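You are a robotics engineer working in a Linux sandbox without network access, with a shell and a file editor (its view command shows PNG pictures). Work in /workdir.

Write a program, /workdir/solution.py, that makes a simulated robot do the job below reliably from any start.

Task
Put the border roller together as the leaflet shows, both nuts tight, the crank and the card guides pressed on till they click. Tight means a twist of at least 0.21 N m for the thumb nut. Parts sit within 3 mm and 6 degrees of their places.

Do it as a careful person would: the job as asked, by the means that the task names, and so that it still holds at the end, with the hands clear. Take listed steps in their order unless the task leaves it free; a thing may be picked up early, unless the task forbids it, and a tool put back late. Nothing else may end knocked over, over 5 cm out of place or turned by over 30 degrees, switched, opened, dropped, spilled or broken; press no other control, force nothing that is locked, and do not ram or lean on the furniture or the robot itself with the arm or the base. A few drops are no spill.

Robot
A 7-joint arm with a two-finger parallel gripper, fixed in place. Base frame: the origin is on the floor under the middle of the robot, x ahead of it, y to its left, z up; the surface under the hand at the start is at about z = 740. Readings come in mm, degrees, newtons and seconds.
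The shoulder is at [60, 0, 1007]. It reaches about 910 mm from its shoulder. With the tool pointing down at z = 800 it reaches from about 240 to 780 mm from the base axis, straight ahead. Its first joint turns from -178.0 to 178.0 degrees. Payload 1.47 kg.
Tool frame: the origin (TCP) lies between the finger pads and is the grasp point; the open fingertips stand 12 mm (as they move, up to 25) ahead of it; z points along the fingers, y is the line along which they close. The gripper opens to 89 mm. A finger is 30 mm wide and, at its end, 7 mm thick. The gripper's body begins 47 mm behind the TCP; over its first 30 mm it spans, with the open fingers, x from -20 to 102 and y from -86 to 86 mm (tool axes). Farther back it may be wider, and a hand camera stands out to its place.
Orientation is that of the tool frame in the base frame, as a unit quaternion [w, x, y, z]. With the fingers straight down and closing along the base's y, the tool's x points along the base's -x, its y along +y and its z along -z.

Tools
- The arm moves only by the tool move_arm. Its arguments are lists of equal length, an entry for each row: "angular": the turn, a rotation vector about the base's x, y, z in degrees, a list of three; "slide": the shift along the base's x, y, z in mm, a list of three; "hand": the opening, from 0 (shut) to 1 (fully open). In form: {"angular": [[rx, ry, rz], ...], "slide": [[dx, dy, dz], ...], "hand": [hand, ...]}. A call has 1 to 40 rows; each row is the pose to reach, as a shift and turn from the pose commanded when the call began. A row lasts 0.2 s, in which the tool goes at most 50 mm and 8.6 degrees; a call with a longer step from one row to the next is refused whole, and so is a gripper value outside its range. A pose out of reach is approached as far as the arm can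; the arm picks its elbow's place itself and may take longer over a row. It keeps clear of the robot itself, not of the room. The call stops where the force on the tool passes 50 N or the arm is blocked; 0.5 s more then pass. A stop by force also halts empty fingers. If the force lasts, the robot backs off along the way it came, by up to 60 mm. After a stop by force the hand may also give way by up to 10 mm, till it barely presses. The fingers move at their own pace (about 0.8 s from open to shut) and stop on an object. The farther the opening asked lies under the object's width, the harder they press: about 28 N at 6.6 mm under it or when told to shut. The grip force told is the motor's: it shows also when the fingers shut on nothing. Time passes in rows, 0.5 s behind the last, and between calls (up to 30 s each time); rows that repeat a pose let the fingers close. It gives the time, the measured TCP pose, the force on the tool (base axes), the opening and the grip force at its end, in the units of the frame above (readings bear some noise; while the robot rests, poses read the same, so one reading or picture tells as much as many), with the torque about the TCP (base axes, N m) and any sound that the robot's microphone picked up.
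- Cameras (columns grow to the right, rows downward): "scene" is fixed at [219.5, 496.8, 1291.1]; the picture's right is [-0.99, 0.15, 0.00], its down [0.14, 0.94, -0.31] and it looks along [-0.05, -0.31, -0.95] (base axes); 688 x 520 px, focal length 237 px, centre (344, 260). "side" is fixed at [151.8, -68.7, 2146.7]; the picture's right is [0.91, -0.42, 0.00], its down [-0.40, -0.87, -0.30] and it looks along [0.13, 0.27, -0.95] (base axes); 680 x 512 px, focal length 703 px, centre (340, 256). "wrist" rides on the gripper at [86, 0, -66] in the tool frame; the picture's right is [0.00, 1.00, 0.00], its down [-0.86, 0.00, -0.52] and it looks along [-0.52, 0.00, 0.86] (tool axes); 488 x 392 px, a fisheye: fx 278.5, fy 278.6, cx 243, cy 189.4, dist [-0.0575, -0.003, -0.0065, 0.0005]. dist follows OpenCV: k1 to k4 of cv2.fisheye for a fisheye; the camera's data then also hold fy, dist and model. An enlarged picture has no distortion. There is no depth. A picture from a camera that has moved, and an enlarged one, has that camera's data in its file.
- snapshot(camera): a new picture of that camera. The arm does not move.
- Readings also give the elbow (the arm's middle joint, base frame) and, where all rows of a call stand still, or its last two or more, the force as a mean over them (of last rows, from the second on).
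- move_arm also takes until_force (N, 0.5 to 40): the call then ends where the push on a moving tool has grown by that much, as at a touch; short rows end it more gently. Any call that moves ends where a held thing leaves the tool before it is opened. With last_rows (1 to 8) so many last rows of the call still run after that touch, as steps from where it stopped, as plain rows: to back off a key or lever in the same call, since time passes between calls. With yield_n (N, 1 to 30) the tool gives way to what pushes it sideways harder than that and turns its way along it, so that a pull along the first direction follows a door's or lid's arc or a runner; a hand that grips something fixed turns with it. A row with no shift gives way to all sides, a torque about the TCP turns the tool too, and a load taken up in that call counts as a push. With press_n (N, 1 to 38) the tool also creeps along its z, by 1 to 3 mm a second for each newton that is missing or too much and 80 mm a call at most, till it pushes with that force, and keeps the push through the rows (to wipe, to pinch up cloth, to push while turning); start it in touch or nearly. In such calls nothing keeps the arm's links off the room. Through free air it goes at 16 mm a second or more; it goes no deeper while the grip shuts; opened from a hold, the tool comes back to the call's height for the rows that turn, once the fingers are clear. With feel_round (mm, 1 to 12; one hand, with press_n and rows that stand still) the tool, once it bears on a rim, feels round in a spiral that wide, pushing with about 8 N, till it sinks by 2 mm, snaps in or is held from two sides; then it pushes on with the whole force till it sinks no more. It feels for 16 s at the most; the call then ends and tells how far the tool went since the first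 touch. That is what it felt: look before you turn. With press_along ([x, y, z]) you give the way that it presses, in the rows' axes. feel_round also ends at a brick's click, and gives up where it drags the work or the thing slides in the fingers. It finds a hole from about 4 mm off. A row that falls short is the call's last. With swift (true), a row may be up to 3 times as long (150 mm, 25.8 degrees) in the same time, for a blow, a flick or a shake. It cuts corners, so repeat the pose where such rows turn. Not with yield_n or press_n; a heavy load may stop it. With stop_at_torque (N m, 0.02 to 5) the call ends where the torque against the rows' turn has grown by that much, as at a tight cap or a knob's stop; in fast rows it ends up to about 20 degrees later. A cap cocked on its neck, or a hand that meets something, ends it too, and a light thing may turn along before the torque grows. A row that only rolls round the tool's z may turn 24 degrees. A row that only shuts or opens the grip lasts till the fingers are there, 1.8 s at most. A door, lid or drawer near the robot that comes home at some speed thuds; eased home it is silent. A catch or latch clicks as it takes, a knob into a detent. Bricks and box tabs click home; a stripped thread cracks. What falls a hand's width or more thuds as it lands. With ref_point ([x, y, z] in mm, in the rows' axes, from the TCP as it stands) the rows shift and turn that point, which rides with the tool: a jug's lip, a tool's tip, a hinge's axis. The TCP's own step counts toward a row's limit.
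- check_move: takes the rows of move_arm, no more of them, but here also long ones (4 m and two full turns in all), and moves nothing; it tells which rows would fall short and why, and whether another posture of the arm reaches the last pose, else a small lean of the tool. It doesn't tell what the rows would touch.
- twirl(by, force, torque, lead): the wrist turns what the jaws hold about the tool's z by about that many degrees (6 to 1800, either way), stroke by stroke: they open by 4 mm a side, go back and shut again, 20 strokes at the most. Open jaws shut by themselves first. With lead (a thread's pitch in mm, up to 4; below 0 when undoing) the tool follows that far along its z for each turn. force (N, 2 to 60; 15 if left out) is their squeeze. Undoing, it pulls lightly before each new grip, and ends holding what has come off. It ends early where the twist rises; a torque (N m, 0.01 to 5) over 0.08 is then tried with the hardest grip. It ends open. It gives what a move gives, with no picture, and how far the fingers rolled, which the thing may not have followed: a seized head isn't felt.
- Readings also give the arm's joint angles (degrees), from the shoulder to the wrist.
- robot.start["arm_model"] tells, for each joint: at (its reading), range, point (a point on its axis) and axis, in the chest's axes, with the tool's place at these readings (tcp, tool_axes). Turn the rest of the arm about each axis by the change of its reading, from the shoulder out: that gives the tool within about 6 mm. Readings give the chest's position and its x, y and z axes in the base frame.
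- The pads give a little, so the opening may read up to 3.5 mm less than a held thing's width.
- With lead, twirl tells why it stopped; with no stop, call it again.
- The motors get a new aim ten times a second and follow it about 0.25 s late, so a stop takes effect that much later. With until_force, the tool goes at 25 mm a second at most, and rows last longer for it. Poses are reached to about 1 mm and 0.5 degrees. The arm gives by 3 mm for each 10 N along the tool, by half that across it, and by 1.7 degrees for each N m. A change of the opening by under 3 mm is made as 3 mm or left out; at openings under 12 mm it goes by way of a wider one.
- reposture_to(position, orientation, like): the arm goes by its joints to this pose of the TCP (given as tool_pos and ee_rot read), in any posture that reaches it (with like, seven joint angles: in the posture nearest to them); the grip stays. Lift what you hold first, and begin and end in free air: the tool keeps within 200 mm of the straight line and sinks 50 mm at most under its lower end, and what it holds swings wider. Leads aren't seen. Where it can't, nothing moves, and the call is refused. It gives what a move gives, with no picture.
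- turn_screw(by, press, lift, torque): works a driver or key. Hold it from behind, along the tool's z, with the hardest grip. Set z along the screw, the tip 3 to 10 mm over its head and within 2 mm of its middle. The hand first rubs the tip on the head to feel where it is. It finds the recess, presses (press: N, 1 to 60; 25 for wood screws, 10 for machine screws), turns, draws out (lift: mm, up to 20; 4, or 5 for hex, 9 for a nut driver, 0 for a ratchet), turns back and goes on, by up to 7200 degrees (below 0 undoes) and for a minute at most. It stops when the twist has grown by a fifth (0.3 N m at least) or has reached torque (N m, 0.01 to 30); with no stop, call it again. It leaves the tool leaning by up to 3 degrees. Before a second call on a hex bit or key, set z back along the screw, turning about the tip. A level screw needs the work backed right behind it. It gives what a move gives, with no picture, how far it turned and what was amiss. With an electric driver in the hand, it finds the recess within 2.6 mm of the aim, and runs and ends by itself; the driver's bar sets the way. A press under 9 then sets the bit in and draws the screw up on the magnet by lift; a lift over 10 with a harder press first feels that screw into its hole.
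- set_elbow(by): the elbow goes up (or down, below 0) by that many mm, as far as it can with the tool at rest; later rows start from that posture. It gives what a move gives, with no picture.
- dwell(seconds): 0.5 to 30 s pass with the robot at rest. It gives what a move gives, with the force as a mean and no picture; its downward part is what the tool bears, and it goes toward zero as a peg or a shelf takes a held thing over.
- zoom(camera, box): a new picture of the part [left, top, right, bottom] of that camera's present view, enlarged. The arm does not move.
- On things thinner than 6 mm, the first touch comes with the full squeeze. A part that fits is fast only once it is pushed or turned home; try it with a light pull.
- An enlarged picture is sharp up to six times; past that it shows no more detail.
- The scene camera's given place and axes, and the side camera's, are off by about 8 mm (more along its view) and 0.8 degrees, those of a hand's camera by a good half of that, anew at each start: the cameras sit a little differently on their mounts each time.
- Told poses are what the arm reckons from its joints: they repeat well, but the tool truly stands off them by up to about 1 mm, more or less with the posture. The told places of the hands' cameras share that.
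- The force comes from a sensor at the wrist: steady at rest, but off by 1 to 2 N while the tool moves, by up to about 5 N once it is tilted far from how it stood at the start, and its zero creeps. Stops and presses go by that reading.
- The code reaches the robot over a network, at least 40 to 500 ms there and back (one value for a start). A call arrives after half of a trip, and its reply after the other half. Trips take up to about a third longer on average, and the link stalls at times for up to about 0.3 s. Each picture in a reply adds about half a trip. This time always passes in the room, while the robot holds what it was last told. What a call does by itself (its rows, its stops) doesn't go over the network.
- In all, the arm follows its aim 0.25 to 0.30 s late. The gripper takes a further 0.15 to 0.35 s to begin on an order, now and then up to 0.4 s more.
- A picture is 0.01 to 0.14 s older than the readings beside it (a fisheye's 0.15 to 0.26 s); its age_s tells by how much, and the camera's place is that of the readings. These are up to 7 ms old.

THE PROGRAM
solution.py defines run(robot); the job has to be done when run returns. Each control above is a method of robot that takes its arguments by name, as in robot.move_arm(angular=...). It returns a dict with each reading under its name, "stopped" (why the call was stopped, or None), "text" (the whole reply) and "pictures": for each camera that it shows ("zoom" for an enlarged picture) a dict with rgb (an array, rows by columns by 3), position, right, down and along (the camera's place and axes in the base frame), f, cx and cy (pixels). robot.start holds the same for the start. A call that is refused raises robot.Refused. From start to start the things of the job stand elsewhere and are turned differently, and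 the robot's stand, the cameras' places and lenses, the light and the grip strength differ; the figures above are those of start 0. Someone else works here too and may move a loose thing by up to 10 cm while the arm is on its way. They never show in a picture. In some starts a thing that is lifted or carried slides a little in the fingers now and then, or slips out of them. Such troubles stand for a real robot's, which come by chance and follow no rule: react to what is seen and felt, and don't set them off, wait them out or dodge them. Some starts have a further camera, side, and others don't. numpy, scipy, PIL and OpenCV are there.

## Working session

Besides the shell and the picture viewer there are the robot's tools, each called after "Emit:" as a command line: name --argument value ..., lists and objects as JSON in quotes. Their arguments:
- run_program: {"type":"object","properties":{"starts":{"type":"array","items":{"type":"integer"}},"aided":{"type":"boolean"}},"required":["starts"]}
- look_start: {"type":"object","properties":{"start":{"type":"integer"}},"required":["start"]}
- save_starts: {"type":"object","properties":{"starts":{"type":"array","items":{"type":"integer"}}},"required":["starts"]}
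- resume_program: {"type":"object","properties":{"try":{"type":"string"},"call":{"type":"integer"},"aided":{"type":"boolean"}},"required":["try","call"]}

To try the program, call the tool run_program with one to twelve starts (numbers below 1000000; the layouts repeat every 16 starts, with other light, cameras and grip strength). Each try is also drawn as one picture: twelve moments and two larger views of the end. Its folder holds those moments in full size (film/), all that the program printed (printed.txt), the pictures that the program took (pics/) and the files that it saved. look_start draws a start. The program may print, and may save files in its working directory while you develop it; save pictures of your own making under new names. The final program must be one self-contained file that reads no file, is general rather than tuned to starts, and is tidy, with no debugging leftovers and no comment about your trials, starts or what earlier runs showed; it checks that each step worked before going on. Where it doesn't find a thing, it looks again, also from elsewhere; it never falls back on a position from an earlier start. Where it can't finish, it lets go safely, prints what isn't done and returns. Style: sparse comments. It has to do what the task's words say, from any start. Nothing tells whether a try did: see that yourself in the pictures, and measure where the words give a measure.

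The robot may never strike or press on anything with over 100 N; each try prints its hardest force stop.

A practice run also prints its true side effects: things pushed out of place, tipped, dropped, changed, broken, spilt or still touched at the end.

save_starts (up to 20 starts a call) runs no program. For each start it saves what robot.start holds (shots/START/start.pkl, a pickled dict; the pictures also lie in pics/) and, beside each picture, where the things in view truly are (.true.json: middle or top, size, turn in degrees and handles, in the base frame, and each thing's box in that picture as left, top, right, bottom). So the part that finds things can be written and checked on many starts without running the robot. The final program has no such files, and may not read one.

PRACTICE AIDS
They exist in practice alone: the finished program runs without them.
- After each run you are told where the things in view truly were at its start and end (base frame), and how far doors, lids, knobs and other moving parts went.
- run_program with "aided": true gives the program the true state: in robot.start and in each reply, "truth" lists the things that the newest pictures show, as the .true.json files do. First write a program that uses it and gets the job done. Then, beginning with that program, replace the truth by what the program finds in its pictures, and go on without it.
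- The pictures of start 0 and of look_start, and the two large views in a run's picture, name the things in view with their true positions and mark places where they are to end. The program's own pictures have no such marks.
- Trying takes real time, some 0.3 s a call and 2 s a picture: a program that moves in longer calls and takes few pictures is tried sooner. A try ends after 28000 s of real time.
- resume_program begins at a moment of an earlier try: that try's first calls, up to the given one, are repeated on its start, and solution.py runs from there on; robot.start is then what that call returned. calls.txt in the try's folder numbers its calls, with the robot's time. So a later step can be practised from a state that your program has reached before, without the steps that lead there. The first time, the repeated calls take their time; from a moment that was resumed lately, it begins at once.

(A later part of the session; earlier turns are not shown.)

```bash
cd /workdir/dev; cat p1_geom.py p2_parts.py
```

```text
"""Assembles the border roller.

Every part is a small 3-D model that is matched to the hand camera's pictures: on the table, in the
fingers and in its place. Lengths are in mm, angles in degrees, poses are 4 x 4 matrices.
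"""
from dataclasses import dataclass
from functools import cached_property, lru_cache
from itertools import islice, product

import cv2
import numpy as np
from scipy.ndimage import uniform_filter
from scipy.optimize import least_squares
from scipy.spatial import ConvexHull
from scipy.spatial.transform import Rotation

X, Y, Z = np.eye(3)


# ---------------------------------------------------------------- poses

def unit(v):
    return v / np.maximum(np.linalg.norm(v, axis=-1, keepdims=True), 1e-12)


def rot(axis, degrees):
    return Rotation.from_rotvec(np.asarray(axis, float) * degrees, degrees=True).as_matrix()


def rotvec(R):
    return Rotation.from_matrix(R).as_rotvec(degrees=True)


def pose(p=(0, 0, 0), R=None):
    T = np.eye(4)
    T[:3, 3] = p
    if R is not None:
        T[:3, :3] = R
    return T


def turn(axis, degrees):
    return pose(R=rot(axis, degrees))


def inv(T):
    return pose(-T[:3, :3].T @ T[:3, 3], T[:3, :3].T)


def apply(T, points):
    return np.asarray(points, float) @ T[:3, :3].T + T[:3, 3]


def step(d):
    """The pose of a small shift (mm) and turn (degrees)."""
    return pose(d[:3], rot(d[3:], 1))


def offset(A, B):
    """Shift and turn from pose A to pose B, in A's axes."""
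    D = inv(A) @ B
    return np.r_[D[:3, 3], rotvec(D[:3, :3])]


def heading(v):
    return float(np.degrees(np.arctan2(v[1], v[0])))


def wrap(a):
    return (a + 180) % 360 - 180


def angle(a, b):
    return float(np.degrees(np.arccos(np.clip(unit(a) @ unit(b), -1, 1))))


def reach(A, B):
    return float(np.linalg.norm(A[:3, 3] - B[:3, 3]))


def apart(A, B):
    return reach(A, B), float(np.linalg.norm(offset(A, B)[3:]))


def shifted(T, by):
    return pose(T[:3, 3] + by, T[:3, :3])


def between(A, B, t):
    return pose(A[:3, 3] + t * (B[:3, 3] - A[:3, 3]), rot(rotvec(B[:3, :3] @ A[:3, :3].T), t) @ A[:3, :3])


def swing(a, b):
    """The least rotation that takes direction a to direction b."""
    axis = np.cross(a, b)
    if np.linalg.norm(axis) < 1e-6:
        axis = np.cross(a, Y if abs(a[1]) < 0.9 else X)
    return rot(unit(axis), angle(a, b))


def about(point, R):
    return pose(point - R @ point, R)


# ---------------------------------------------------------------- shapes

def rect(w, d, z, at=(0, 0), corner=0.0):
    if not corner:
        return np.array([[at[0] + i * w / 2, at[1] + j * d / 2, z] for i, j in ((1, 1), (-1, 1), (-1, -1), (1, -1))])
    centres = rect(w - 2 * corner, d - 2 * corner, z, at)
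    return np.array([c + corner * rot(Z, 90 * k + a)[:, 0] for k, c in enumerate(centres) for a in range(0, 91, 18)])


def ring(r, z, at=(0, 0), n=32):
    a = np.arange(n) * 2 * np.pi / n
    return np.c_[at[0] + r * np.cos(a), at[1] + r * np.sin(a), np.full(n, float(z))]


def box(w, d, z0, z1, at=(0, 0), corner=0.0, bevel=0.0):
    loops = [rect(w, d, z0, at, corner), rect(w, d, z1 - bevel, at, corner)]
    if bevel:
        loops.append(rect(w - 2 * bevel, d - 2 * bevel, z1, at, corner and corner - bevel))
    return np.vstack(loops)


def lathe(profile, at=(0, 0)):
    return np.vstack([ring(r, z, at) for r, z in profile])


def rod(r, z0, z1, at=(0, 0), bevels=(0, 0)):
    lo, hi = bevels
    return lathe([(r - lo, z0)] * bool(lo) + [(r, z0 + lo), (r, z1 - hi)] + [(r - hi, z1)] * bool(hi), at)


def along_x(points):
    return points[:, [2, 0, 1]]


class Shape:
    """Convex solids, and closed lines (with their face's normal) that are drawn on them."""

    def __init__(self, solids, lines=(), creased=False):
        self.solids, self.lines, self.planes, edges, start = list(solids), list(lines), [], [], 0
        for points in solids:
            hull = ConvexHull(points)
            normals = hull.equations[:, :3]
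            self.planes.append(np.unique(hull.equations.round(5), axis=0))
            for i, (corners, neighbours) in enumerate(zip(hull.simplices, hull.neighbors)):
                for k, j in enumerate(neighbours):
                    if j > i and normals[i] @ normals[j] < 0.9999:
                        edges.append((*(np.delete(corners, k) + start), *normals[i], *normals[j], 0))
            start += len(points)
        for points, normal in lines:
            n = len(points)
            edges += [(start + i, start + (i + 1) % n, *normal, *normal, 1) for i in range(n)]
            start += n
        self.vertices = np.vstack(list(solids) + [points for points, _ in lines])
        edges = np.array(edges)
        self.ends, self.left, self.right = edges[:, :2].astype(int), edges[:, 2:5], edges[:, 5:8]
        self.drawn = edges[:, 8] > 0
        self.sharp = (np.einsum('ij,ij->i', self.left, self.right) < 0.5) & creased
        self.balls = [(s.mean(0), np.linalg.norm(s - s.mean(0), axis=1).max()) for s in solids]
        self.low, self.high = self.vertices.min(0), self.vertices.max(0)
        self.middle = (self.low + self.high) / 2
        self.radius = np.linalg.norm(self.vertices - self.middle, axis=1).max()

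    @cached_property
    def skin(self):
        """The corners, and points all over the surface about 3 mm apart (more on large things)."""
        pitch, points = max(3.0, self.radius / 36), list(self.solids)
        for solid in self.solids:
            for corners in solid[ConvexHull(solid).simplices]:
                n = int(np.ptp(corners, axis=0).max() * 1.5 / pitch) + 2
                a, b = np.triu_indices(n)
                points.append(np.c_[a, b - a, n - 1 - b] @ corners / (n - 1))
        points = np.vstack(points)
        return points[np.unique((points / pitch).round(), axis=0, return_index=True)[1]]

    @cached_property
    def seams(self):
        """For 16 stretches of each edge, whether two solids meet flush there, so that nothing shows."""
        def inside(p):
            return np.any([(p @ planes[:, :3].T + planes[:, 3]).max(-1) < 0 for planes in self.planes], axis=0)

        points = np.linspace(*self.vertices[self.ends.T], 33, axis=1)[:, 1::2]
        left, right = 0.3 * self.left[:, None], 0.3 * self.right[:, None]
        covered = inside(points + left - right) | inside(points - left + right)
        return covered & ~inside(points + left + right) & ~self.drawn[:, None]

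    def hides(self, eye, points, slack=0.3):
        """Which points lie behind this shape, seen from the eye (all in its own axes)."""
        hidden, rays = np.zeros(len(points), bool), unit(points - eye)
        for planes, (centre, radius) in zip(self.planes, self.balls):
            near = np.flatnonzero(((centre - eye) ** 2).sum() - (rays @ (centre - eye)) ** 2 < radius ** 2)
            gap = planes[:, :3] @ eye + planes[:, 3] + slack
            rate = (points[near] - eye) @ planes[:, :3].T
            t = -gap / np.where(np.abs(rate) < 1e-9, 1e-9, rate)
            hidden[near] |= np.where(rate < 0, t, 0).max(1) < np.where(rate >= 0, t, 1).min(1).clip(max=1)
        return hidden

    def touches(self, points, margin):
        points = points[((points > self.low - margin) & (points < self.high + margin)).all(1)]
        for planes, (centre, radius) in zip(self.planes, self.balls):
            near = points[((points - centre) ** 2).sum(1) < (radius + margin) ** 2]
            if ((near @ planes[:, :3].T + planes[:, 3]).max(1) < margin).any():
                return True
        return False

    def outline(self, eye, spacing):
        """Evenly spread places on the edges that show from the eye: (edge, fraction along it)."""
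        a, b = self.vertices[self.ends[:, 0]], self.vertices[self.ends[:, 1]]
        view = unit(eye - a)
        left, right = np.einsum('ij,ij->i', view, self.left), np.einsum('ij,ij->i', view, self.right)
        inner = (np.minimum(left, right) > 0.12) & (self.drawn | self.sharp)
        edges = np.flatnonzero((left * right < 0) | inner)
        length = np.linalg.norm(np.cross(b - a, view), axis=1)[edges]
        total = np.cumsum(length)
        s = np.arange(spacing / 2, total[-1], spacing)
        k = np.searchsorted(total, s)
        edges, t = edges[k], 1 - (total[k] - s) / length[k]
        real = ~self.seams[edges, (t * 16).astype(int).clip(0, 15)]
        return edges[real], t[real]
# ---------------------------------------------------------------- the kit

SIDES = (-1, 1)
POST_X, POST_Y, POST_TOP = 55.0, 17.0, 105.0
DECK, BLOCK, NOTCH, PAD, BRIDGE, TABLE, SLOT = 18.0, 26.5, 15.0, 8.0, 12.0, 40.0, 7.0
MAT, CRADLE = 6.0, 7.5
LYING = (6, 6, 1.5, 2, 2, 8)


def finger_reach(width):
    """How far the fingertips stand ahead of the TCP."""
    return np.sqrt(55 ** 2 - (width / 2 - 8.9) ** 2) - 29.8


@lru_cache(None)
def hand_shape(width, whole):
    tip, solids = finger_reach(width), []
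    for side in SIDES:
        for half, corners in (
                (15, [(0, 0), (7, 0), (7, 17), (0, 17)]),
                (15, [(0, 16), (13, 16), (14, 37), (0, 37)]),
                (18, [(2, 36), (15, 36), (46, 62), (52, 80), (36, 90), (-2, 72)])):
            solids.append(np.array([[x, side * (width / 2 + out), tip - back]
                                    for out, back in corners for x in (-half, half)]))
    if not whole:
        return Shape(solids + [box(70, 130, -120, -42)])
    solids += [np.vstack([rect(46, 100, -49), rect(58, 106, -85), rect(78, 96, -150)]),
               box(84, 112, -250, -150, corner=38), box(26, 46, -144, -83, (-45, 0)), box(36, 32, -96, -48, (87, 0)),
               np.vstack([rect(24, 14, -75, (84, 0)), rect(24, 14, -132, (38, 0))])]
    return Shape(solids)


def hand(width, whole=True):
    """The gripper at an opening: whole, or only what can hide things from its camera."""
    return hand_shape(round(width), whole)


def grip_pose(point, closing, approach, width, depth, aside=0.0):
    """The tool pose that has `point` at `depth` behind the fingertips and `aside` of the pads' middle."""
    R = np.column_stack([np.cross(closing, approach), closing, approach])
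    return pose(np.asarray(point, float) - R @ [aside, 0, finger_reach(width) - depth], R)


def patch(*ranges):
    return np.array(list(product(*(np.linspace(a, b, int((b - a) / 1.5) + 1) for a, b in ranges))))


class Kind:
    """A kind of part.

    rests: the directions that can point up when it lies still, the one that it is taken from first.
    faces: (closing axis, width, points between the two faces) for any grip that only moves it.
    grips: (point, closing axis, approach, width, depth) for the grips that it is mounted with.
    topple: how far short of a better rest it may be let go, as it then tips over by itself.
    """

    def __init__(self, name, shape, colour, rests, faces=(), grips=(), mirror=True, spin=None, coloured=None, topple=0):
        self.name, self.shape, self.colour, self.faces, self.spin, self.topple = name, shape, colour, faces, spin, topple
        self.coloured = shape if coloured is None else Shape([shape.solids[coloured]])
        self.twins = [np.eye(4), turn(Z, 180)] if mirror else [np.eye(4)]
        normals = -ConvexHull(np.vstack(shape.solids)).equations[:, :3]
        ups = [up if spin is not None else normals[(normals @ up).argmax()] for up in rests]
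        self.rests = [swing(up, Z) for up in ups]
        self.grips = [(grip_pose(point, side * closing, approach, width, depth), width)
                      for point, closing, approach, width, depth in grips for side in SIDES]

    def lookalikes(self):
        """Sets of moves that lead to poses whose outline is easily taken for the true one's."""
        if self.spin is None or not self.spin[0]:
            return []
        return [[pose(shift * Y, rot(Z, yaw)) for shift, yaw in product((0, -3, 3), (0, -4, 4))],
                [pose(shift * X) for shift in (0, -7, 7)]]

    def tidy(self, T):
        """The same placing, with a round part spun so that its y axis lies level."""
        if self.spin is None or abs(T[2, :3] @ self.spin) > 0.9:
            return T
        up = T[2, :3] - self.spin * (T[2, :3] @ self.spin)
        wanted = Z if self.spin[0] else X
        return T @ turn(self.spin, np.degrees(np.arctan2(np.cross(wanted, up) @ self.spin, wanted @ up)))

    def variants(self, T):
        T = self.tidy(T)
        if self.spin is not None and abs(T[2, :3] @ self.spin) > 0.9:
            return [T @ turn(self.spin, a) for a in range(0, 360, 20)]
        return [T @ S for S in self.twins]

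    def rest_of(self, T):
        """The nearest rest, the twin of the pose that is nearest to it, and the tilt from it."""
        tilt, rest, k = min((angle((self.tidy(T) @ S)[2, :3], R[2]), i, k)
                            for i, R in enumerate(self.rests) for k, S in enumerate(self.twins))
        return rest, self.tidy(T) @ self.twins[k], tilt

    def better_rests(self, rest):
        """The rests, a quarter turn from this one, that come before it."""
        return [i for i in range(rest) if angle(self.rests[i][2], self.rests[rest][2]) < 120]

    def release(self, now, rest):
        """How the part is held when it is let go on its way from one rest to another."""
        return self.rests[rest] @ rot(unit(np.cross(self.rests[now][2], self.rests[rest][2])), self.topple)

    @lru_cache(None)
    def passing_grips(self, up, floor, then):
        """Grips that clear the floor both as the part lies and as it is laid down: (cost, grip, width).

        `up` and `then` point up at these two times, in the part's axes; `floor` is the floor's place along `up`.
        """
        ups, options = np.array([up, then]), []
        floors = np.array([floor, (self.shape.vertices @ ups[1]).min()])
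        for rank, (closing, width, points) in enumerate(self.faces):
            if abs(ups[0] @ closing) > 0.45 or (abs(ups[1] @ closing) > 0.2 and up != then):
                continue
            down = -unit(ups[0] - closing * (ups[0] @ closing))
            for side, lean, zone in product(SIDES, range(-65, 66, 5), (range(-6, 7, 2), (-14, -12), (12, 14))):
                approach = rot(closing, lean) @ down
                R = np.column_stack([np.cross(side * closing, approach), side * closing, approach])
                tilts = np.degrees(np.arctan2(ups @ R[:, 0], -ups @ approach))
                if tilts.min() < -33 or tilts.max() > 66:
                    continue
                depth, aside = np.array(list(product(range(-2, 13), zone))).T
                tips = points.mean(0) + depth[:, None] * approach - aside[:, None] * R[:, 0]
                local = (points - tips[:, None]) @ R
                worth = np.mean((np.abs(local[..., 0]) < 14.5) & (local[..., 2] < -0.5), axis=1) - np.abs(aside) / 200
                worth *= (tips @ ups.T - 15 * np.abs(ups @ R[:, 0]) - floors).min(1) > 1.2
                k = len(worth) - 1 - worth[::-1].argmax()
                grip = grip_pose(points.mean(0), side * closing, approach, width, depth[k], aside[k])
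                if worth[k] > 0.2 and not self.shape.touches(apply(grip, hand(width + 2).skin), 0):
                    cost = np.abs(tilts).sum() / 25 + max(0, -tilts.min() - 20) / 8 + 3 * max(0, 0.7 - worth[k])
                    options.append((cost + abs(aside[k]) / 20 + 2 * min(rank, 3) * (self in (GUIDES, CRANK)), grip, width))
        return options

    def lying(self, R, place):
        """The pose, turned by R, with the part's middle over a place on a surface."""
        middle = R @ self.shape.middle
        return pose(np.asarray(place) - [middle[0], middle[1], (self.shape.vertices @ R[2]).min()], R)

    def middle(self, T):
        return apply(T, self.shape.middle)

    def bottom(self, T):
        return apply(T, self.shape.vertices)[:, 2].min()

    def miss(self, T, goal):
        """The distance and angle between two poses, symmetry aside."""
        if self.spin is None:
            return min(((reach(T, goal), apart(T @ S, goal)[1]) for S in self.twins), key=lambda m: m[1])
        return reach(T, goal), min(angle((T @ S)[:3, :3] @ self.spin, goal[:3, :3] @ self.spin) for S in self.twins)


def holes(radius, z, places):
    return [(ring(radius, z, at), Z) for at in places]


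def table_kind(name, colour, lines):
    solids = [box(86, 44, TABLE - 5.1, TABLE)] + [box(5, 36.2, 0, TABLE - 5.1, (i * 36, 0)) for i in SIDES]
    faces = [(Y, 44, patch((-20, 20), (0, 0), (34.5, 40))), (X, 77, patch((0, 0), (-18, 18), (0, 30)))]
    faces += [(Y, 36, patch((i * 36 - 2.5, i * 36 + 2.5), (0, 0), (0, 30))) for i in SIDES]
    faces += [(Z, 40, patch((i * 36 - 2.5, i * 36 + 2.5), (-18, 18), (20, 20))) for i in SIDES]
    return Kind(name, Shape(solids, lines, creased=True), colour, [Z, X + 0.13 * Z, Y + 0.11 * Z, -Z], faces,
                [((0, 0, TABLE), Y, -Z, 44, 9)])


def roller_kind(name, colour, long):
    solids = [rod(13, -46, 46, bevels=(0.8, 0.8)), rod(5, -64, 64, bevels=(0.5, 0.5))] + [rod(3.9, 64, 81, bevels=(0, 1.2))] * long
    return Kind(name, Shape([along_x(s) for s in solids]), colour, [Z], [(Y, 26, patch((-25, 25), (0, 0), (0, 0)))],
                [((0, 0, 0), Y, -Z, 26, 7)], mirror=not long, spin=X, coloured=0)


POSTS = [(0, j * POST_Y) for j in SIDES]
CORNERS = [(i * POST_X, j * POST_Y) for i in SIDES for j in SIDES]
GUIDE_HOLES = [(i * 24, 0) for i in SIDES]

BASE = Kind('base', Shape(
    [box(140, 176, 0.6, DECK, corner=4.4, bevel=0.5)]
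    + [rod(3.9, DECK, POST_TOP if x * y > 0 else 89.4, (x, y), (0, 1.2)) for x, y in CORNERS],
    [(rect(6.2, 37.3, DECK, (i * 36, j * 54)), Z) for i in SIDES for j in SIDES]
    + [(rect(120.4, 5.2, DECK + 0.2, (0, -82.6)), Z)]), 'purple lilac', [Z], mirror=False, coloured=0)
BLOCKS = Kind('bearing block', Shape(
    [box(16.2, 50.2, 0, NOTCH)] + [box(16.2, 19.7, NOTCH, 25, (0, j * 15.25)) for j in SIDES],
    holes(4.5, 25, POSTS)), 'yellow brass', [Z, X, Y, -Z],
    [(Y, 50, patch((-8, 8), (0, 0), (0, 26))), (X, 16, patch((0, 0), (-25, 25), (0, 26))),
     (Z, 26, patch((-8, 8), (-25, 25), (13, 13)))],
    [((0, 0, BLOCK), Y, -Z, 50, 8.5)])
PADS = Kind('pressure pad', Shape([box(16, 50, 0, PAD, bevel=1)], holes(4.4, PAD - 1, POSTS)), 'red', [Z, X],
            [(Y, 50, patch((-8, 8), (0, 0), (0, 7))), (X, 16, patch((0, 0), (-25, 25), (0, 7)))],
            [((0, 0, PAD), Y, -Z, 50, 6.5)], topple=40)
TOP = Kind('top bridge', Shape([box(130, 50, 0, BRIDGE, corner=4.3, bevel=1.1)], holes(4.5, BRIDGE - 1.1, CORNERS)),
           'purple lilac', [Z], [(Y, 50, patch((-25, 25), (0, 0), (0, 11)))], [((0, 0, BRIDGE), Y, -Z, 50, 9.5)])
FEED = table_kind('feed table', 'white chalk ivory', holes(3.2, TABLE, GUIDE_HOLES))
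EXIT = table_kind('exit table', 'teal aqua', [])
PLAIN = roller_kind('plain roller', 'black soot', False)
DOTTED = roller_kind('dotted roller', 'dotted', True)
NUTS = Kind('thumb nut', Shape([rod(8.5, 0, 8.3), rod(15.25, 8.3, 18.3, bevels=(1.4, 1.4))], holes(4.75, 18.3, [(0, 0)])),
            'black knob', [Z, X, -Z], [(Y, 30, patch((0, 0), (0, 0), (9, 17)))], [((0, 0, 18), Y, -Z, 30, 10)],
            mirror=False, spin=Z)
GUIDES = Kind('card guide', Shape([rod(6.92, 0, 15.9, bevels=(0.5, 0.5)), rod(2.9, -5.7, 0, bevels=(1, 0))]), 'yellow', [X, -Z],
              [(Y, 14, patch((0, 0), (0, 0), (0.7, 15.3))), (Z, 22, patch((-3, 3), (-3, 3), (5.1, 5.1)))],
              mirror=False, spin=Z, topple=30)
GUIDES.grips = [(grip_pose((-5.5, 0, 10.5), -Y, rot(Y, -65) @ -X, 14, 0, -15), 14)]
CRANK = Kind('crank', Shape(
    [along_x(s) for s in (rod(9, 0, 16), np.vstack([rod(9, 16, 23), rod(8.9, 16, 23, (40, 0))]),
                          rod(8.9, 23, 55, (40, 0), (0, 2)))], [(along_x(ring(4.3, 0)), -X)]),
    'purple lilac', [Z, -Z],
    [(Y, 58, patch((10, 32), (20, 20), (0, 0))), (Y, 18, patch((28, 52), (40, 40), (0, 0))),
     (X, 23, patch((11.5, 11.5), (-6, 6), (-6, 6))), (X, 39, patch((35.5, 35.5), (34, 46), (-6, 6)))]
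    + [(rot(X, a) @ Y, 18, patch((28, 52), (40, 40), (0, 0))) for a in range(30, 180, 30)],
    [((26, 20, 0), Y, side * Z, 58, 6.5) for side in SIDES], mirror=False, coloured=2)

KIT = {BLOCKS: 4, PADS: 2, TOP: 1, FEED: 1, EXIT: 1, PLAIN: 1, DOTTED: 1, NUTS: 2, GUIDES: 2, CRANK: 1}
LEAFLET = Shape([np.array([[i * 222, y, z] for i in SIDES for y, z in ((-7.5, 0), (145, 265), (200, 0))])])


class Thing:
    def __init__(self, kind, T, merit=0.0):
        self.kind, self.T, self.merit = kind, T, merit
        self.sure, self.felt = True, -np.inf

    @property
    def middle(self):
        return self.kind.middle(self.T)
```

```bash
cd /workdir/dev; cat p3_vis.py p4_find.py
```

```text
# ---------------------------------------------------------------- pictures

def contrast(change):
    """The strength of a change in tones; one of colour counts more than one of brightness."""
    grey = change.mean(-1, keepdims=True)
    return np.sqrt(grey[..., 0] ** 2 + 3 * ((change - grey) ** 2).sum(-1))


class View:
    """A picture with its camera. `frame` is the camera's pose: x right, y down, z along."""

    def __init__(self, picture, tool=None, width=0.0):
        self.rgb = np.asarray(picture['rgb'])
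        self.f = np.array([picture['f'], picture.get('fy', picture['f'])], float)
        self.c = np.array([picture['cx'], picture['cy']], float)
        self.dist = np.array(picture['dist'], float) if picture.get('model') == 'fisheye' else None
        if self.dist is None:
            self.c -= 0.5
        axes = np.column_stack([picture[k] for k in ('right', 'down', 'along')])
        self.frame = self.told = pose(picture['position'], Rotation.from_matrix(axes).as_matrix())
        self.tool, self.screens = tool, [] if tool is None else [(hand(width, False), tool)]
        self.size = np.array(self.rgb.shape[1::-1])
        self.tones = cv2.GaussianBlur(np.log(self.rgb.astype(np.float32) + 25), (0, 0), 0.9)
        self.grain = np.median(contrast(np.gradient(self.tones[::4], axis=1)) * np.exp(self.tones[::4].mean(2)))

    def mounted(self, mount):
        """The camera's pose, given its place in the tool and the turn of its axes from the told ones."""
        R = self.tool[:3, :3]
        return pose(apply(self.tool, mount[:3]), rot(R @ mount[3:], 1) @ self.told[:3, :3])

    def pixels(self, points):
        """The pixels of points given in the camera's axes."""
        if self.dist is None:
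            return points[..., :2] / np.maximum(points[..., 2:], 1e-3) * self.f + self.c
        r = np.maximum(np.hypot(points[..., 0], points[..., 1]), 1e-9)
        t = np.minimum(np.arctan2(r, points[..., 2]), 1.45)
        bent = t * np.polyval([*self.dist[::-1], 1], t * t)
        return points[..., :2] * (bent / r)[..., None] * self.f + self.c

    def project(self, points):
        return self.pixels(apply(inv(self.frame), points))

    def rays(self, pixels):
        q = (np.asarray(pixels, float) - self.c) / self.f
        if self.dist is None:
            return unit(np.concatenate([q, np.ones_like(q[..., :1])], -1)) @ self.frame[:3, :3].T
        bent = np.maximum(np.linalg.norm(q, axis=-1, keepdims=True), 1e-9)
        t = bent
        for _ in range(8):
            t = np.minimum(bent / np.polyval([*self.dist[::-1], 1], t * t), 1.45)
        return np.concatenate([q / bent * np.sin(t), np.cos(t)], -1) @ self.frame[:3, :3].T

    def onto(self, pixels, height):
        d, eye = self.rays(pixels), self.frame[:3, 3]
        return eye + d * ((height - eye[2]) / np.minimum(d[..., 2:], -1e-3))

    def shows(self, pixels, margin=2):
        return ((pixels >= margin) & (pixels < self.size - 1 - margin)).all(-1)

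    def sample(self, image, pixels):
        q = pixels.astype(np.float32)
        return cv2.remap(image, q[..., 0], q[..., 1], cv2.INTER_LINEAR, borderMode=cv2.BORDER_REPLICATE)

    def blocked(self, points, screens, slack=0.3):
        hidden = np.zeros(len(points), bool)
        for shape, T in [*self.screens, *screens]:
            K = inv(T)
            hidden |= shape.hides(apply(K, self.frame[:3, 3]), apply(K, points), slack)
        return hidden


class Edges:
    """A shape's edges in one view, each matched with the likeliest edge in the picture."""

    def __init__(self, view, shape, T, span, screens=()):
        M = inv(view.frame) @ T
        eye = inv(M)[:3, 3]
        self.view, self.scale = view, np.linalg.norm(shape.vertices - eye, axis=1).mean() / view.f[0]
        edges, t = shape.outline(eye, np.clip(4 * self.scale, 0.7, shape.radius / 8))
        a, b = (shape.vertices[shape.ends[edges, k]] for k in (0, 1))
        points = a + (b - a) * t[:, None]
        px = view.pixels(apply(M, points))
        keep = view.shows(px, 4) & (apply(M, points)[:, 2] > 20)
        own = shape.drawn[edges]
        keep[keep] = ~np.where(own[keep], shape.hides(eye, points[keep] + 1.5 * shape.left[edges[keep]]),
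                               shape.hides(eye, points[keep]))
        keep[keep] = ~view.blocked(apply(T, points[keep]), screens)
        self.edges, self.t, self.points, px = edges[keep], t[keep], points[keep], px[keep]
        self.count = len(px)
        if not self.count:
            return
        ahead = unit(view.pixels(apply(M, self.points + 0.1 * unit(b - a)[keep])) - px)
        self.normal = ahead[:, ::-1] * [1, -1]
        n = int(np.clip(span / self.scale, 3, 70)) + 1
        s = np.arange(-n, n + 1)
        line = px[:, None] + s[:, None] * self.normal[:, None]
        profile = sum(view.sample(view.tones, line + k * ahead[:, None]) for k in (-2, 0, 2)) / 3
        power = contrast(np.gradient(profile, axis=1))
        peak = (power[:, 1:-1] >= power[:, :-2]) & (power[:, 1:-1] > power[:, 2:])
        merit = peak * np.minimum(power[:, 1:-1], 0.12) ** 0.8 * np.exp(-1.2 * (s[1:-1] / n) ** 2)
        k, rows = merit.argmax(1) + 1, np.arange(len(px))
        before, best, after = power[rows, k - 1], power[rows, k], power[rows, k + 1]
        shift = s[k] + np.clip(0.5 * (before - after) / np.minimum(before - 2 * best + after, -1e-9), -1, 1)
        self.target = px + shift[:, None] * self.normal
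        noise = 2 * view.grain * np.exp(-profile[rows, k].mean(1))
        self.trust = np.clip((best - np.maximum(noise, 0.008)) / 0.025, 0, 1) * peak[rows, k - 1]

    def errors(self, T, frame=None):
        """How far (mm, across the line of sight) each edge stands off its match."""
        M = inv(self.view.frame if frame is None else frame) @ T
        return ((self.view.pixels(apply(M, self.points)) - self.target) * self.normal).sum(1) * self.scale


def fit(views, shape, T, loose, span=4.0, screens=(), axes=None):
    """Refine a pose on the pictures' edges; returns it with the share of its edges that were found in place.

    `loose` is how far it may be off along and about `axes` (those of the room at its middle if left out).
    """
    first = pose(apply(T, shape.middle)) if axes is None else axes
    A, K, loose, share = first, inv(first) @ T, np.array(loose, float), 0.0
    for span in np.geomspace(span, 0.6, int(3 * np.log(span / 0.6)) + 2):
        found = [e for e in (Edges(v, shape, A @ K, span, screens) for v in views) if e.count]
        if sum(e.count for e in found) < 15:
            return T, 0.0
        trust = np.concatenate([e.trust for e in found])
        grain = np.concatenate([np.full(e.count, e.scale) for e in found])
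        width = np.maximum(0.35 * span, 0.7 * grain)

        def errors(P):
            return np.concatenate([e.errors(P @ K) for e in found])

        r = errors(A)
        J = np.column_stack([(errors(A @ step(d)) - r) * 100 for d in np.eye(6) / 100])
        d, before = np.zeros(6), offset(first, A)
        for _ in range(6):
            w = trust / (1 + ((r + J @ d) / width) ** 2) ** 2 / (6 * width ** 2)
            d = -np.linalg.solve((J.T * w) @ J + np.diag(loose ** -2), (J.T * w) @ r + before / loose ** 2)
        A = A @ step(d)
        share = float(np.mean((np.abs(errors(A)) < np.maximum(0.4, 0.8 * grain)) & (trust > 0.1)))
    return A @ K, share


def search(views, shape, T, loose, span, screens=()):
    """Like fit, from several places round the pose until one suits well."""
    best = (T, 0.0)
    for shift in [0 * Z, *ring(span, 0, n=6)]:
        best = max(best, fit(views, shape, shifted(T, shift), loose, span, screens), key=lambda f: f[1])
        if best[1] > 0.78:
            break
    return best


def stub_contrast(views, T):
    """How clearly a rod shows beyond a roller's journal at +x; 1 is the dividing line."""
    seen = []
    for view in views:
        across = unit(np.cross(T[:3, 0], T[:3, 3] - view.frame[:3, 3]))
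        grid = apply(T, np.outer(np.linspace(68, 79, 12), X))[:, None] + np.outer(np.linspace(-5.5, 5.5, 23), across)
        pixels = view.project(grid)
        if view.shows(pixels).all() and view.blocked(grid.reshape(-1, 3), [(PLAIN.shape, T)]).mean() < 0.1:
            seen.append(np.abs(np.diff(np.median(view.sample(view.tones, pixels), axis=0), axis=0)).sum())
    return min(seen, default=1.0)


def stub_first(views, T):
    """The dotted roller's pose, turned so that its +x end is the one with the stub for the crank."""
    return max((T, T @ turn(Z, 180)), key=lambda T: stub_contrast(views, T))


def fit_part(views, kind, T, loose, span, screens=()):
    shape = PLAIN.shape if kind is DOTTED else kind.shape
    T, share = fit(views, shape, T, loose, span, screens)
    for moves in kind.lookalikes():
        others = [fit(views, shape, kind.tidy(T) @ move, loose, span, screens) for move in moves[1:]]
        T, share = max([(T, share)] + others, key=lambda f: f[1])
    return stub_first(views, T) if kind is DOTTED else T, share


def colour_share(view, kind, T, screens, grey):
    """How much of a part's place shows its colour, in a light in which the mat looks `grey`."""
    points = apply(T, kind.coloured.skin)
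    pixels = view.project(points)
    pixels = pixels[view.shows(pixels) & ~view.blocked(points, [*screens, (kind.shape, T)])]
    if len(pixels) < 8:
        return 0.0
    rgb = view.sample(cv2.GaussianBlur(view.rgb.astype(np.float32), (0, 0), 1.5), pixels[None])
    h, s, v = cv2.cvtColor(rgb * grey.mean() / grey, cv2.COLOR_RGB2HSV)[0].T
    hue = dict(red=0, yellow=48, teal=182, purple=290).get(kind.colour.split()[0])
    if hue is None:
        return float(np.mean(s * v < 0.22 * v + 8))
    return float(np.mean((np.abs(wrap(h - hue)) < (24 if hue < 90 else 42)) & (s > (0.25 if hue < 90 else 0.08))))


def calibrate(views, poses, mount, floor=None):
    """The hand camera's mounting and the base's pose, from views in which the base was fitted one by one."""
    found = [Edges(view, BASE.shape, T, 0.8) for view, T in zip(views, poses)]

    def errors(x):
        T = poses[0] @ step(x[6:])
        edges = [e.errors(T, e.view.mounted(mount + x[:6])) * e.trust for e in found]
        level = [] if floor is None else np.tile([T[2, 3] - floor, 80 * T[2, 0], 80 * T[2, 1]], 200)
        return np.concatenate(edges + [x[:6] / [30, 30, 30, 3, 3, 3], level])

    x = least_squares(errors, np.zeros(12), loss='soft_l1', f_scale=0.3).x
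    return mount + x[:6], poses[0] @ step(x[6:]), float(np.median(np.abs(errors(x))))
def disc(radius):
    return cv2.getStructuringElement(cv2.MORPH_ELLIPSE, (2 * radius + 1,) * 2)


def closed(mask, radius):
    return cv2.morphologyEx(mask.astype(np.uint8), cv2.MORPH_CLOSE, disc(radius))


def mat_grey(pixels):
    """The colour of the mat: the darkest grey that is widespread."""
    pixels = pixels[np.ptp(pixels, axis=1) < 0.36 * pixels.max(1)]
    level = np.log(pixels.mean(1))
    for middle in np.arange(3.4, 5.5, 0.04):
        if np.sum(np.abs(level - middle) < 0.15) > 0.2 * len(level):
            return np.median(pixels[np.abs(level - middle - 0.15) < 0.3], axis=0)
    return np.full(3, 100, np.float32)


def colour_masks(smooth, seen, grey):
    """Sort pixels by their colour against the mat's."""
    h, s, v = cv2.split(cv2.cvtColor(smooth / grey, cv2.COLOR_RGB2HSV))
    lit = v > 0.22
    dy, dx = np.gradient(np.log(smooth.mean(2) + 25))
    (yy, xy), xx = np.gradient(dy), np.gradient(dx, axis=1)
    spots = np.clip((xx + yy) / 2 - np.hypot((xx - yy) / 2, xy) - 0.002, 0, 0.006) * ((s < 0.3) & (v > 0.4))
    spots = cv2.GaussianBlur(spots, (0, 0), 4)
    pits = cv2.GaussianBlur(v, (0, 0), 1.5)
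    pits = (pits < 0.62 * cv2.morphologyEx(pits, cv2.MORPH_CLOSE, disc(7))).astype(np.uint8)
    plain = cv2.erode((((s < 0.25) | ~lit) & (v < 1.6)).astype(np.uint8), disc(8))
    _, _, stats, centres = cv2.connectedComponentsWithStats(pits)
    knobs = np.zeros_like(pits)
    for (_, _, w, d, area), (x, y) in zip(stats[1:], centres[1:].round().astype(int)):
        if area > 20 and max(w, d) < 15 and plain[y, x]:
            cv2.circle(knobs, (x, y), 16, 1, -1)
    yellow = lit & (h > 33.5) & (h < 70) & (s > np.where(smooth.max(2) > 235, 0.24, 0.42))
    white, black = (s < 0.17) & (v > 1.55), (v < 0.58) & ((s < 0.25) | ~lit)
    masks = {
        'seen': seen,
        'knob': knobs > 0,
        'purple': lit & (h > 258) & (h < 322) & (s > 0.22),
        'lilac': lit & (h > 255) & (h < 335) & (s > np.where(v > 1.2, 0.07, 0.16)),
        'red': lit & ((h < 15) | (h > 352)) & (s > 0.55),
        'teal': lit & (h > 160) & (h < 210) & (s > 0.3),
        'aqua': lit & (h > 150) & (h < 215) & (s > np.where(v > 1.2, 0.12, 0.22)),
        'yellow': yellow,
        'brass': closed(yellow, 6),
        'wood': lit & (h > 12) & (h < 33.5) & (s > 0.35),
        'white': white,
        'ivory': closed(white, 5),
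        'chalk': white & (np.hypot(dx, dy) < 0.008),
        'black': black,
        'soot': closed(black, 4),
        'mat': (s < 0.17) & (v > 0.55) & (v < 1.38),
        'dotted': cv2.erode(spots, disc(3)) > max(4e-4, 3 * np.median(np.r_[spots[seen], 0]))}
    return {name: (mask & seen).astype(np.uint8) for name, mask in masks.items()}


class Chart:
    """A view redrawn on a level plane just over the floor, one pixel to the mm, and sorted by colour."""

    def __init__(self, view, floor, screens=()):
        self.view, self.floor, self.screens, self.height = view, floor, screens, floor + 10
        self.eye = view.frame[:3, 3]
        middle = view.onto(view.c, self.height)[:2]
        spread = view.onto(np.array(list(product((0, 0.5, 1), repeat=2))) * view.size, self.height)[:, :2]
        self.corner = np.maximum(spread.min(0), middle - 500).round()
        size = ((np.minimum(spread.max(0), middle + 500) - self.corner) // 4 * 4 + 4).astype(int)
        grid = self.place(np.dstack(np.meshgrid(np.arange(size[0]), np.arange(size[1]))))
        pixels, coarse = view.project(grid), grid[2::4, 2::4]
        hidden = view.blocked(coarse.reshape(-1, 3), screens).reshape(coarse.shape[:2]).astype(np.uint8)
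        self.seen = view.shows(pixels) & (cv2.dilate(hidden, disc(1)).repeat(4, 0).repeat(4, 1) == 0)
        grain = np.linalg.norm([*middle, self.height] - self.eye) / view.f[0]
        self.rgb = view.sample(cv2.GaussianBlur(view.rgb.astype(np.float32), (0, 0), 0.4 / grain), pixels)
        smooth = cv2.GaussianBlur(self.rgb, (0, 0), 1.0)
        self.grey = mat_grey(smooth[self.seen][::7] + 1)
        self.masks = colour_masks(smooth, self.seen, self.grey)

    def place(self, cells):
        return np.concatenate([cells + self.corner, np.full((*np.shape(cells)[:-1], 1), self.height)], -1)

    def cells(self, points):
        d = points - self.eye
        return self.eye[:2] + d[..., :2] * (self.height - self.eye[2]) / np.minimum(d[..., 2:], -1) - self.corner

    def shadow(self, shape, T, corner=(0, 0), size=None, depth=np.inf):
        """The pixels that a shape covers, or those of its corners that lie within a depth from its top."""
        mask = np.zeros(self.seen.shape if size is None else (size, size), np.uint8)
        lowest = apply(T, shape.vertices)[:, 2].max() - depth
        for solid in shape.solids:
            points = apply(T, solid)
            cells = self.cells(points[points[:, 2] > lowest]) - corner
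            if len(cells):
                cv2.fillConvexPoly(mask, cv2.convexHull((cells * 16).astype(np.int32)), 1, shift=4)
        return mask

    def room(self, colour, points):
        """How far a colour reaches round each of these points."""
        room = cv2.distanceTransform(np.pad(closed(self.masks[colour], 2), 1), cv2.DIST_L2, 3)
        cells = (self.cells(points).round().astype(int) + 1).clip(0, np.array(room.shape[::-1]) - 1)
        return room[cells[:, 1], cells[:, 0]]

    def showing(self, colours, points):
        """Which points lie on a line of sight that shows one of these colours."""
        mask = np.pad(closed(np.any([self.masks[colour] for colour in colours], axis=0), 2), 1)
        cells = (self.cells(points).round().astype(int) + 1).clip(0, np.array(mask.shape[::-1]) - 1)
        return mask[cells[..., 1], cells[..., 0]]

    def erase(self, colours, shape, T):
        for colour in colours:
            self.masks[colour] &= 1 - cv2.dilate(self.shadow(shape, T), disc(1))

    def holds(self, thing):
        """Whether all of a thing's place is in view."""
        cells = self.cells(apply(thing.T, thing.kind.shape.vertices)).round().astype(int)
        return ((cells >= 0) & (cells < self.seen.shape[::-1])).all() and self.seen[cells[:, 1], cells[:, 0]].all()

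    def guesses(self, kind, signed, blob):
        """Poses at rest whose outline suits a blob of colour, best first."""
        x, y, w, h = blob
        centre, half = np.array([x + w // 2, y + h // 2]), int(1.5 * kind.coloured.radius) + 10
        margin = half + 8
        window = np.pad(signed, margin + 1)[y:y + h + 2 * margin, x:x + w + 2 * margin]
        found, stride = [], 6 if kind.coloured.radius > 40 else 12
        for rest, R in enumerate(kind.rests):
            round_from_above = kind.spin is not None and abs(R[2] @ kind.spin) > 0.9
            for yaw in range(0, 1 if round_from_above else 180 if len(kind.twins) > 1 and not rest else 360, stride):
                T = kind.lying(rot(Z, yaw) @ R, [*(centre + self.corner), self.floor])
                T = shifted(T, [*(centre - self.cells(apply(T, kind.coloured.middle))), 0])
                inside = self.shadow(kind.coloured, T, centre - half, 2 * half + 1)
                rim = cv2.dilate(inside, disc(5)) - cv2.dilate(inside, disc(1))
                if kind is FEED and rest in (1, 2):  # in the shade, white is as grey as the mat
                    inside = self.shadow(kind.coloured, T, centre - half, 2 * half + 1, 12)
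                stencil = (inside / inside.sum() - rim / rim.sum()).astype(np.float32) / 2
                _, score, _, at = cv2.minMaxLoc(cv2.matchTemplate(window, stencil, cv2.TM_CCORR))
                shift = np.add(at, (x, y)) - 9 - centre
                shift = shift * (self.eye[2] - apply(T, kind.coloured.middle)[2]) / (self.eye[2] - self.height)
                found.append((score, rest, yaw, shifted(T, [*shift, 0])))
        found.sort(key=lambda g: -g[0] - 0.12 * (g[1] == 0))
        best = [next(guess for guess in found if guess[1] == 0)]
        for guess in found:
            if guess[0] > found[0][0] - 0.15 and all(
                    other[1] != guess[1] or abs(wrap(other[2] - guess[2])) > 40 for other in best):
                best.append(guess)
        return [(score, T) for score, _, _, T in best if score > 0.4][:6]

    def blobs(self, kind, mask):
        """Patches of colour, with their holes filled, that are of about this kind's size."""
        sizes = np.sort(kind.coloured.high - kind.coloured.low)
        (least, most), mask = np.array([0.15 if kind is FEED else 0.35, 21]) * sizes[0] * sizes[2], closed(mask, 1)
        outlines = cv2.findContours(mask, cv2.RETR_EXTERNAL, cv2.CHAIN_APPROX_SIMPLE)[0]
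        if kind is BASE:
            outlines = [cv2.convexHull(outline) for outline in outlines]
        for outline in outlines:
            if cv2.contourArea(outline) < most:
                cv2.drawContours(mask, [outline], 0, 1, -1)
        _, labels, stats, _ = cv2.connectedComponentsWithStats(cv2.morphologyEx(mask, cv2.MORPH_OPEN, disc(1)))
        return [labels == i for i in 1 + np.flatnonzero((stats[1:, 4] > least) & (stats[1:, 4] < most))]

    def find(self, kind, least=0.25):
        """The things of a kind that lie in view."""
        things, blobs = [], []
        for colour in kind.colour.split():
            blobs += [(blob, blob) for blob in self.blobs(kind, self.masks[colour])
                      if all((blob & other).sum() < 0.88 * (blob | other).sum() for other, _ in blobs)]
        while blobs:
            (blob, whole), fits = blobs.pop(), []
            signed = np.where(blob, 1, np.where(whole, 0.3, np.where(self.seen, -1, -0.2))).astype(np.float32)
            around = (cv2.dilate(whole.astype(np.uint8), disc(14)) > 0) & ~whole
            lifts = [0] + [CRADLE] * (kind in (PLAIN, DOTTED)) + [-MAT] * int(self.masks['mat'][around].mean() < 0.5)
            for (score, T), lift in product(self.guesses(kind, signed, cv2.boundingRect(blob.astype(np.uint8))), lifts):
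                ray = kind.middle(T) - self.eye
                T, share = fit([self.view], kind.shape, shifted(T, ray * lift / ray[2]), LYING, 5, self.screens)
                fits.append((share * score * (0.9 if kind.rest_of(T)[0] else 1), share, T))
            merit, share, T = max(fits, key=lambda f: f[0], default=(0, 0, None))
            if merit > 0.15 and kind.lookalikes():
                T, better = fit_part([self.view], kind, T, LYING, 4, self.screens)
                merit *= better / share
            if merit > least:
                things.append(Thing(kind, T, merit))
                rest = blob & (cv2.dilate(self.shadow(kind.shape, T), disc(3)) == 0)
                if rest.sum() < 0.9 * blob.sum():
                    blobs += [(part, whole) for part in self.blobs(kind, rest.astype(np.uint8))]
        return things

    def find_leaflet(self, origin, toward):
        """The leaflet's pose, from its white foot on the mat."""
        contrast = np.pad((self.masks['white'].astype(np.float32) - self.masks['mat'])[1:-1, 1:-1], 1)
        stencil = np.full((14, 122), -1, np.float32)
        stencil[7:, 8:-8] = 1
        grid = np.dstack([*np.meshgrid(np.arange(-520.0, 520, 4), np.arange(300.0, 900, 4)), np.zeros((150, 260))])
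        found = []
        for yaw in np.arange(-50, 51, 1.5) + toward - 90:
            T = pose([*origin[:2], self.floor], rot(Z, yaw))
            match = cv2.matchTemplate(self.view.sample(contrast, self.cells(apply(T, grid))), stencil, cv2.TM_CCORR)
            _, score, _, (i, j) = cv2.minMaxLoc(match)
            found.append((score / stencil.size, T @ pose(grid[j + 7, i + 61] - 2 * (X + Y))))
        score, T = max(found, key=lambda f: f[0])
        return T if score > 0.5 else None



def tumbled(charts, kind, centre, radius, obstacles):
    """Poses, at any tilt, that put a part where the charts agree on its colour; the likeliest first."""
    pitch, anchor = max(2.5, kind.coloured.radius / 13), kind.coloured.balls[0][0]
    span = np.arange(-radius, radius, pitch)
    grid = centre + np.stack(np.meshgrid(span, span, np.arange(0, 130, pitch), indexing='ij'), -1)
    votes = np.pad(np.mean([chart.showing(kind.colour.split(), grid) for chart in charts], axis=0), 30)
    places = np.argwhere(votes > 0.6)
    places = places[np.argsort(-uniform_filter(votes, 3)[tuple(places.T)])[:1500]]
    if not len(places):
        return []
    skin, strides = kind.coloured.skin, np.array(votes.strides) // votes.itemsize
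    skin, found = skin[np.linspace(0, len(skin) - 1, 60).astype(int)] - anchor, []
    for i, yaw in product(range(64), range(0, 360, 24)):
        R = rot(Z, yaw) @ rot(Y, np.degrees(np.arccos((i + 0.5) / 32 - 1))) @ rot(Z, 137.5 * i)
        score = votes.ravel()[(places @ strides)[:, None] + (skin @ R.T / pitch).round().astype(int) @ strides].mean(1)
        found.append((score.max(), pose(grid[tuple(places[score.argmax()] - 30)] - R @ anchor, R)))
    best = []
    for _, T in sorted(found, key=lambda f: -f[0]):
        if len(best) < (300 if kind is CRANK else 100) and kind.bottom(T) > centre[2] - 12 and (
                T[2, 2] > -0.1 or kind not in (PADS, TOP)) and not buried(kind, T, obstacles, 0.5) and all(
                (np.array(kind.miss(T, other)) > (8, 14)).any() for other in best):
            best.append(T)
    return best


def best_fits(views, kind, starts, screens):
    """Fits from many rough poses, and from round the better ones again; the best first."""
    fits = []
    for _ in range(3):
        fits += [fit(views, kind.shape, T, (6, 6, 6, 15, 15, 15), 6, screens) for T in starts]
        fits.sort(key=lambda f: -f[1])
        starts = [about(kind.middle(T), rot(axis, 14 * side)) @ T if turning else shifted(T, 7 * side * axis)
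                  for T, _ in fits[:4] for axis, side, turning in product(T[:3, :3].T, SIDES, (0, 1))]
    return fits


def buried(kind, T, obstacles, core):
    """Whether the core of a part, at that share of its size, runs into something."""
    return touching(kind.middle(T) * (1 - core) + apply(T, kind.shape.skin) * core, obstacles, -2)
```

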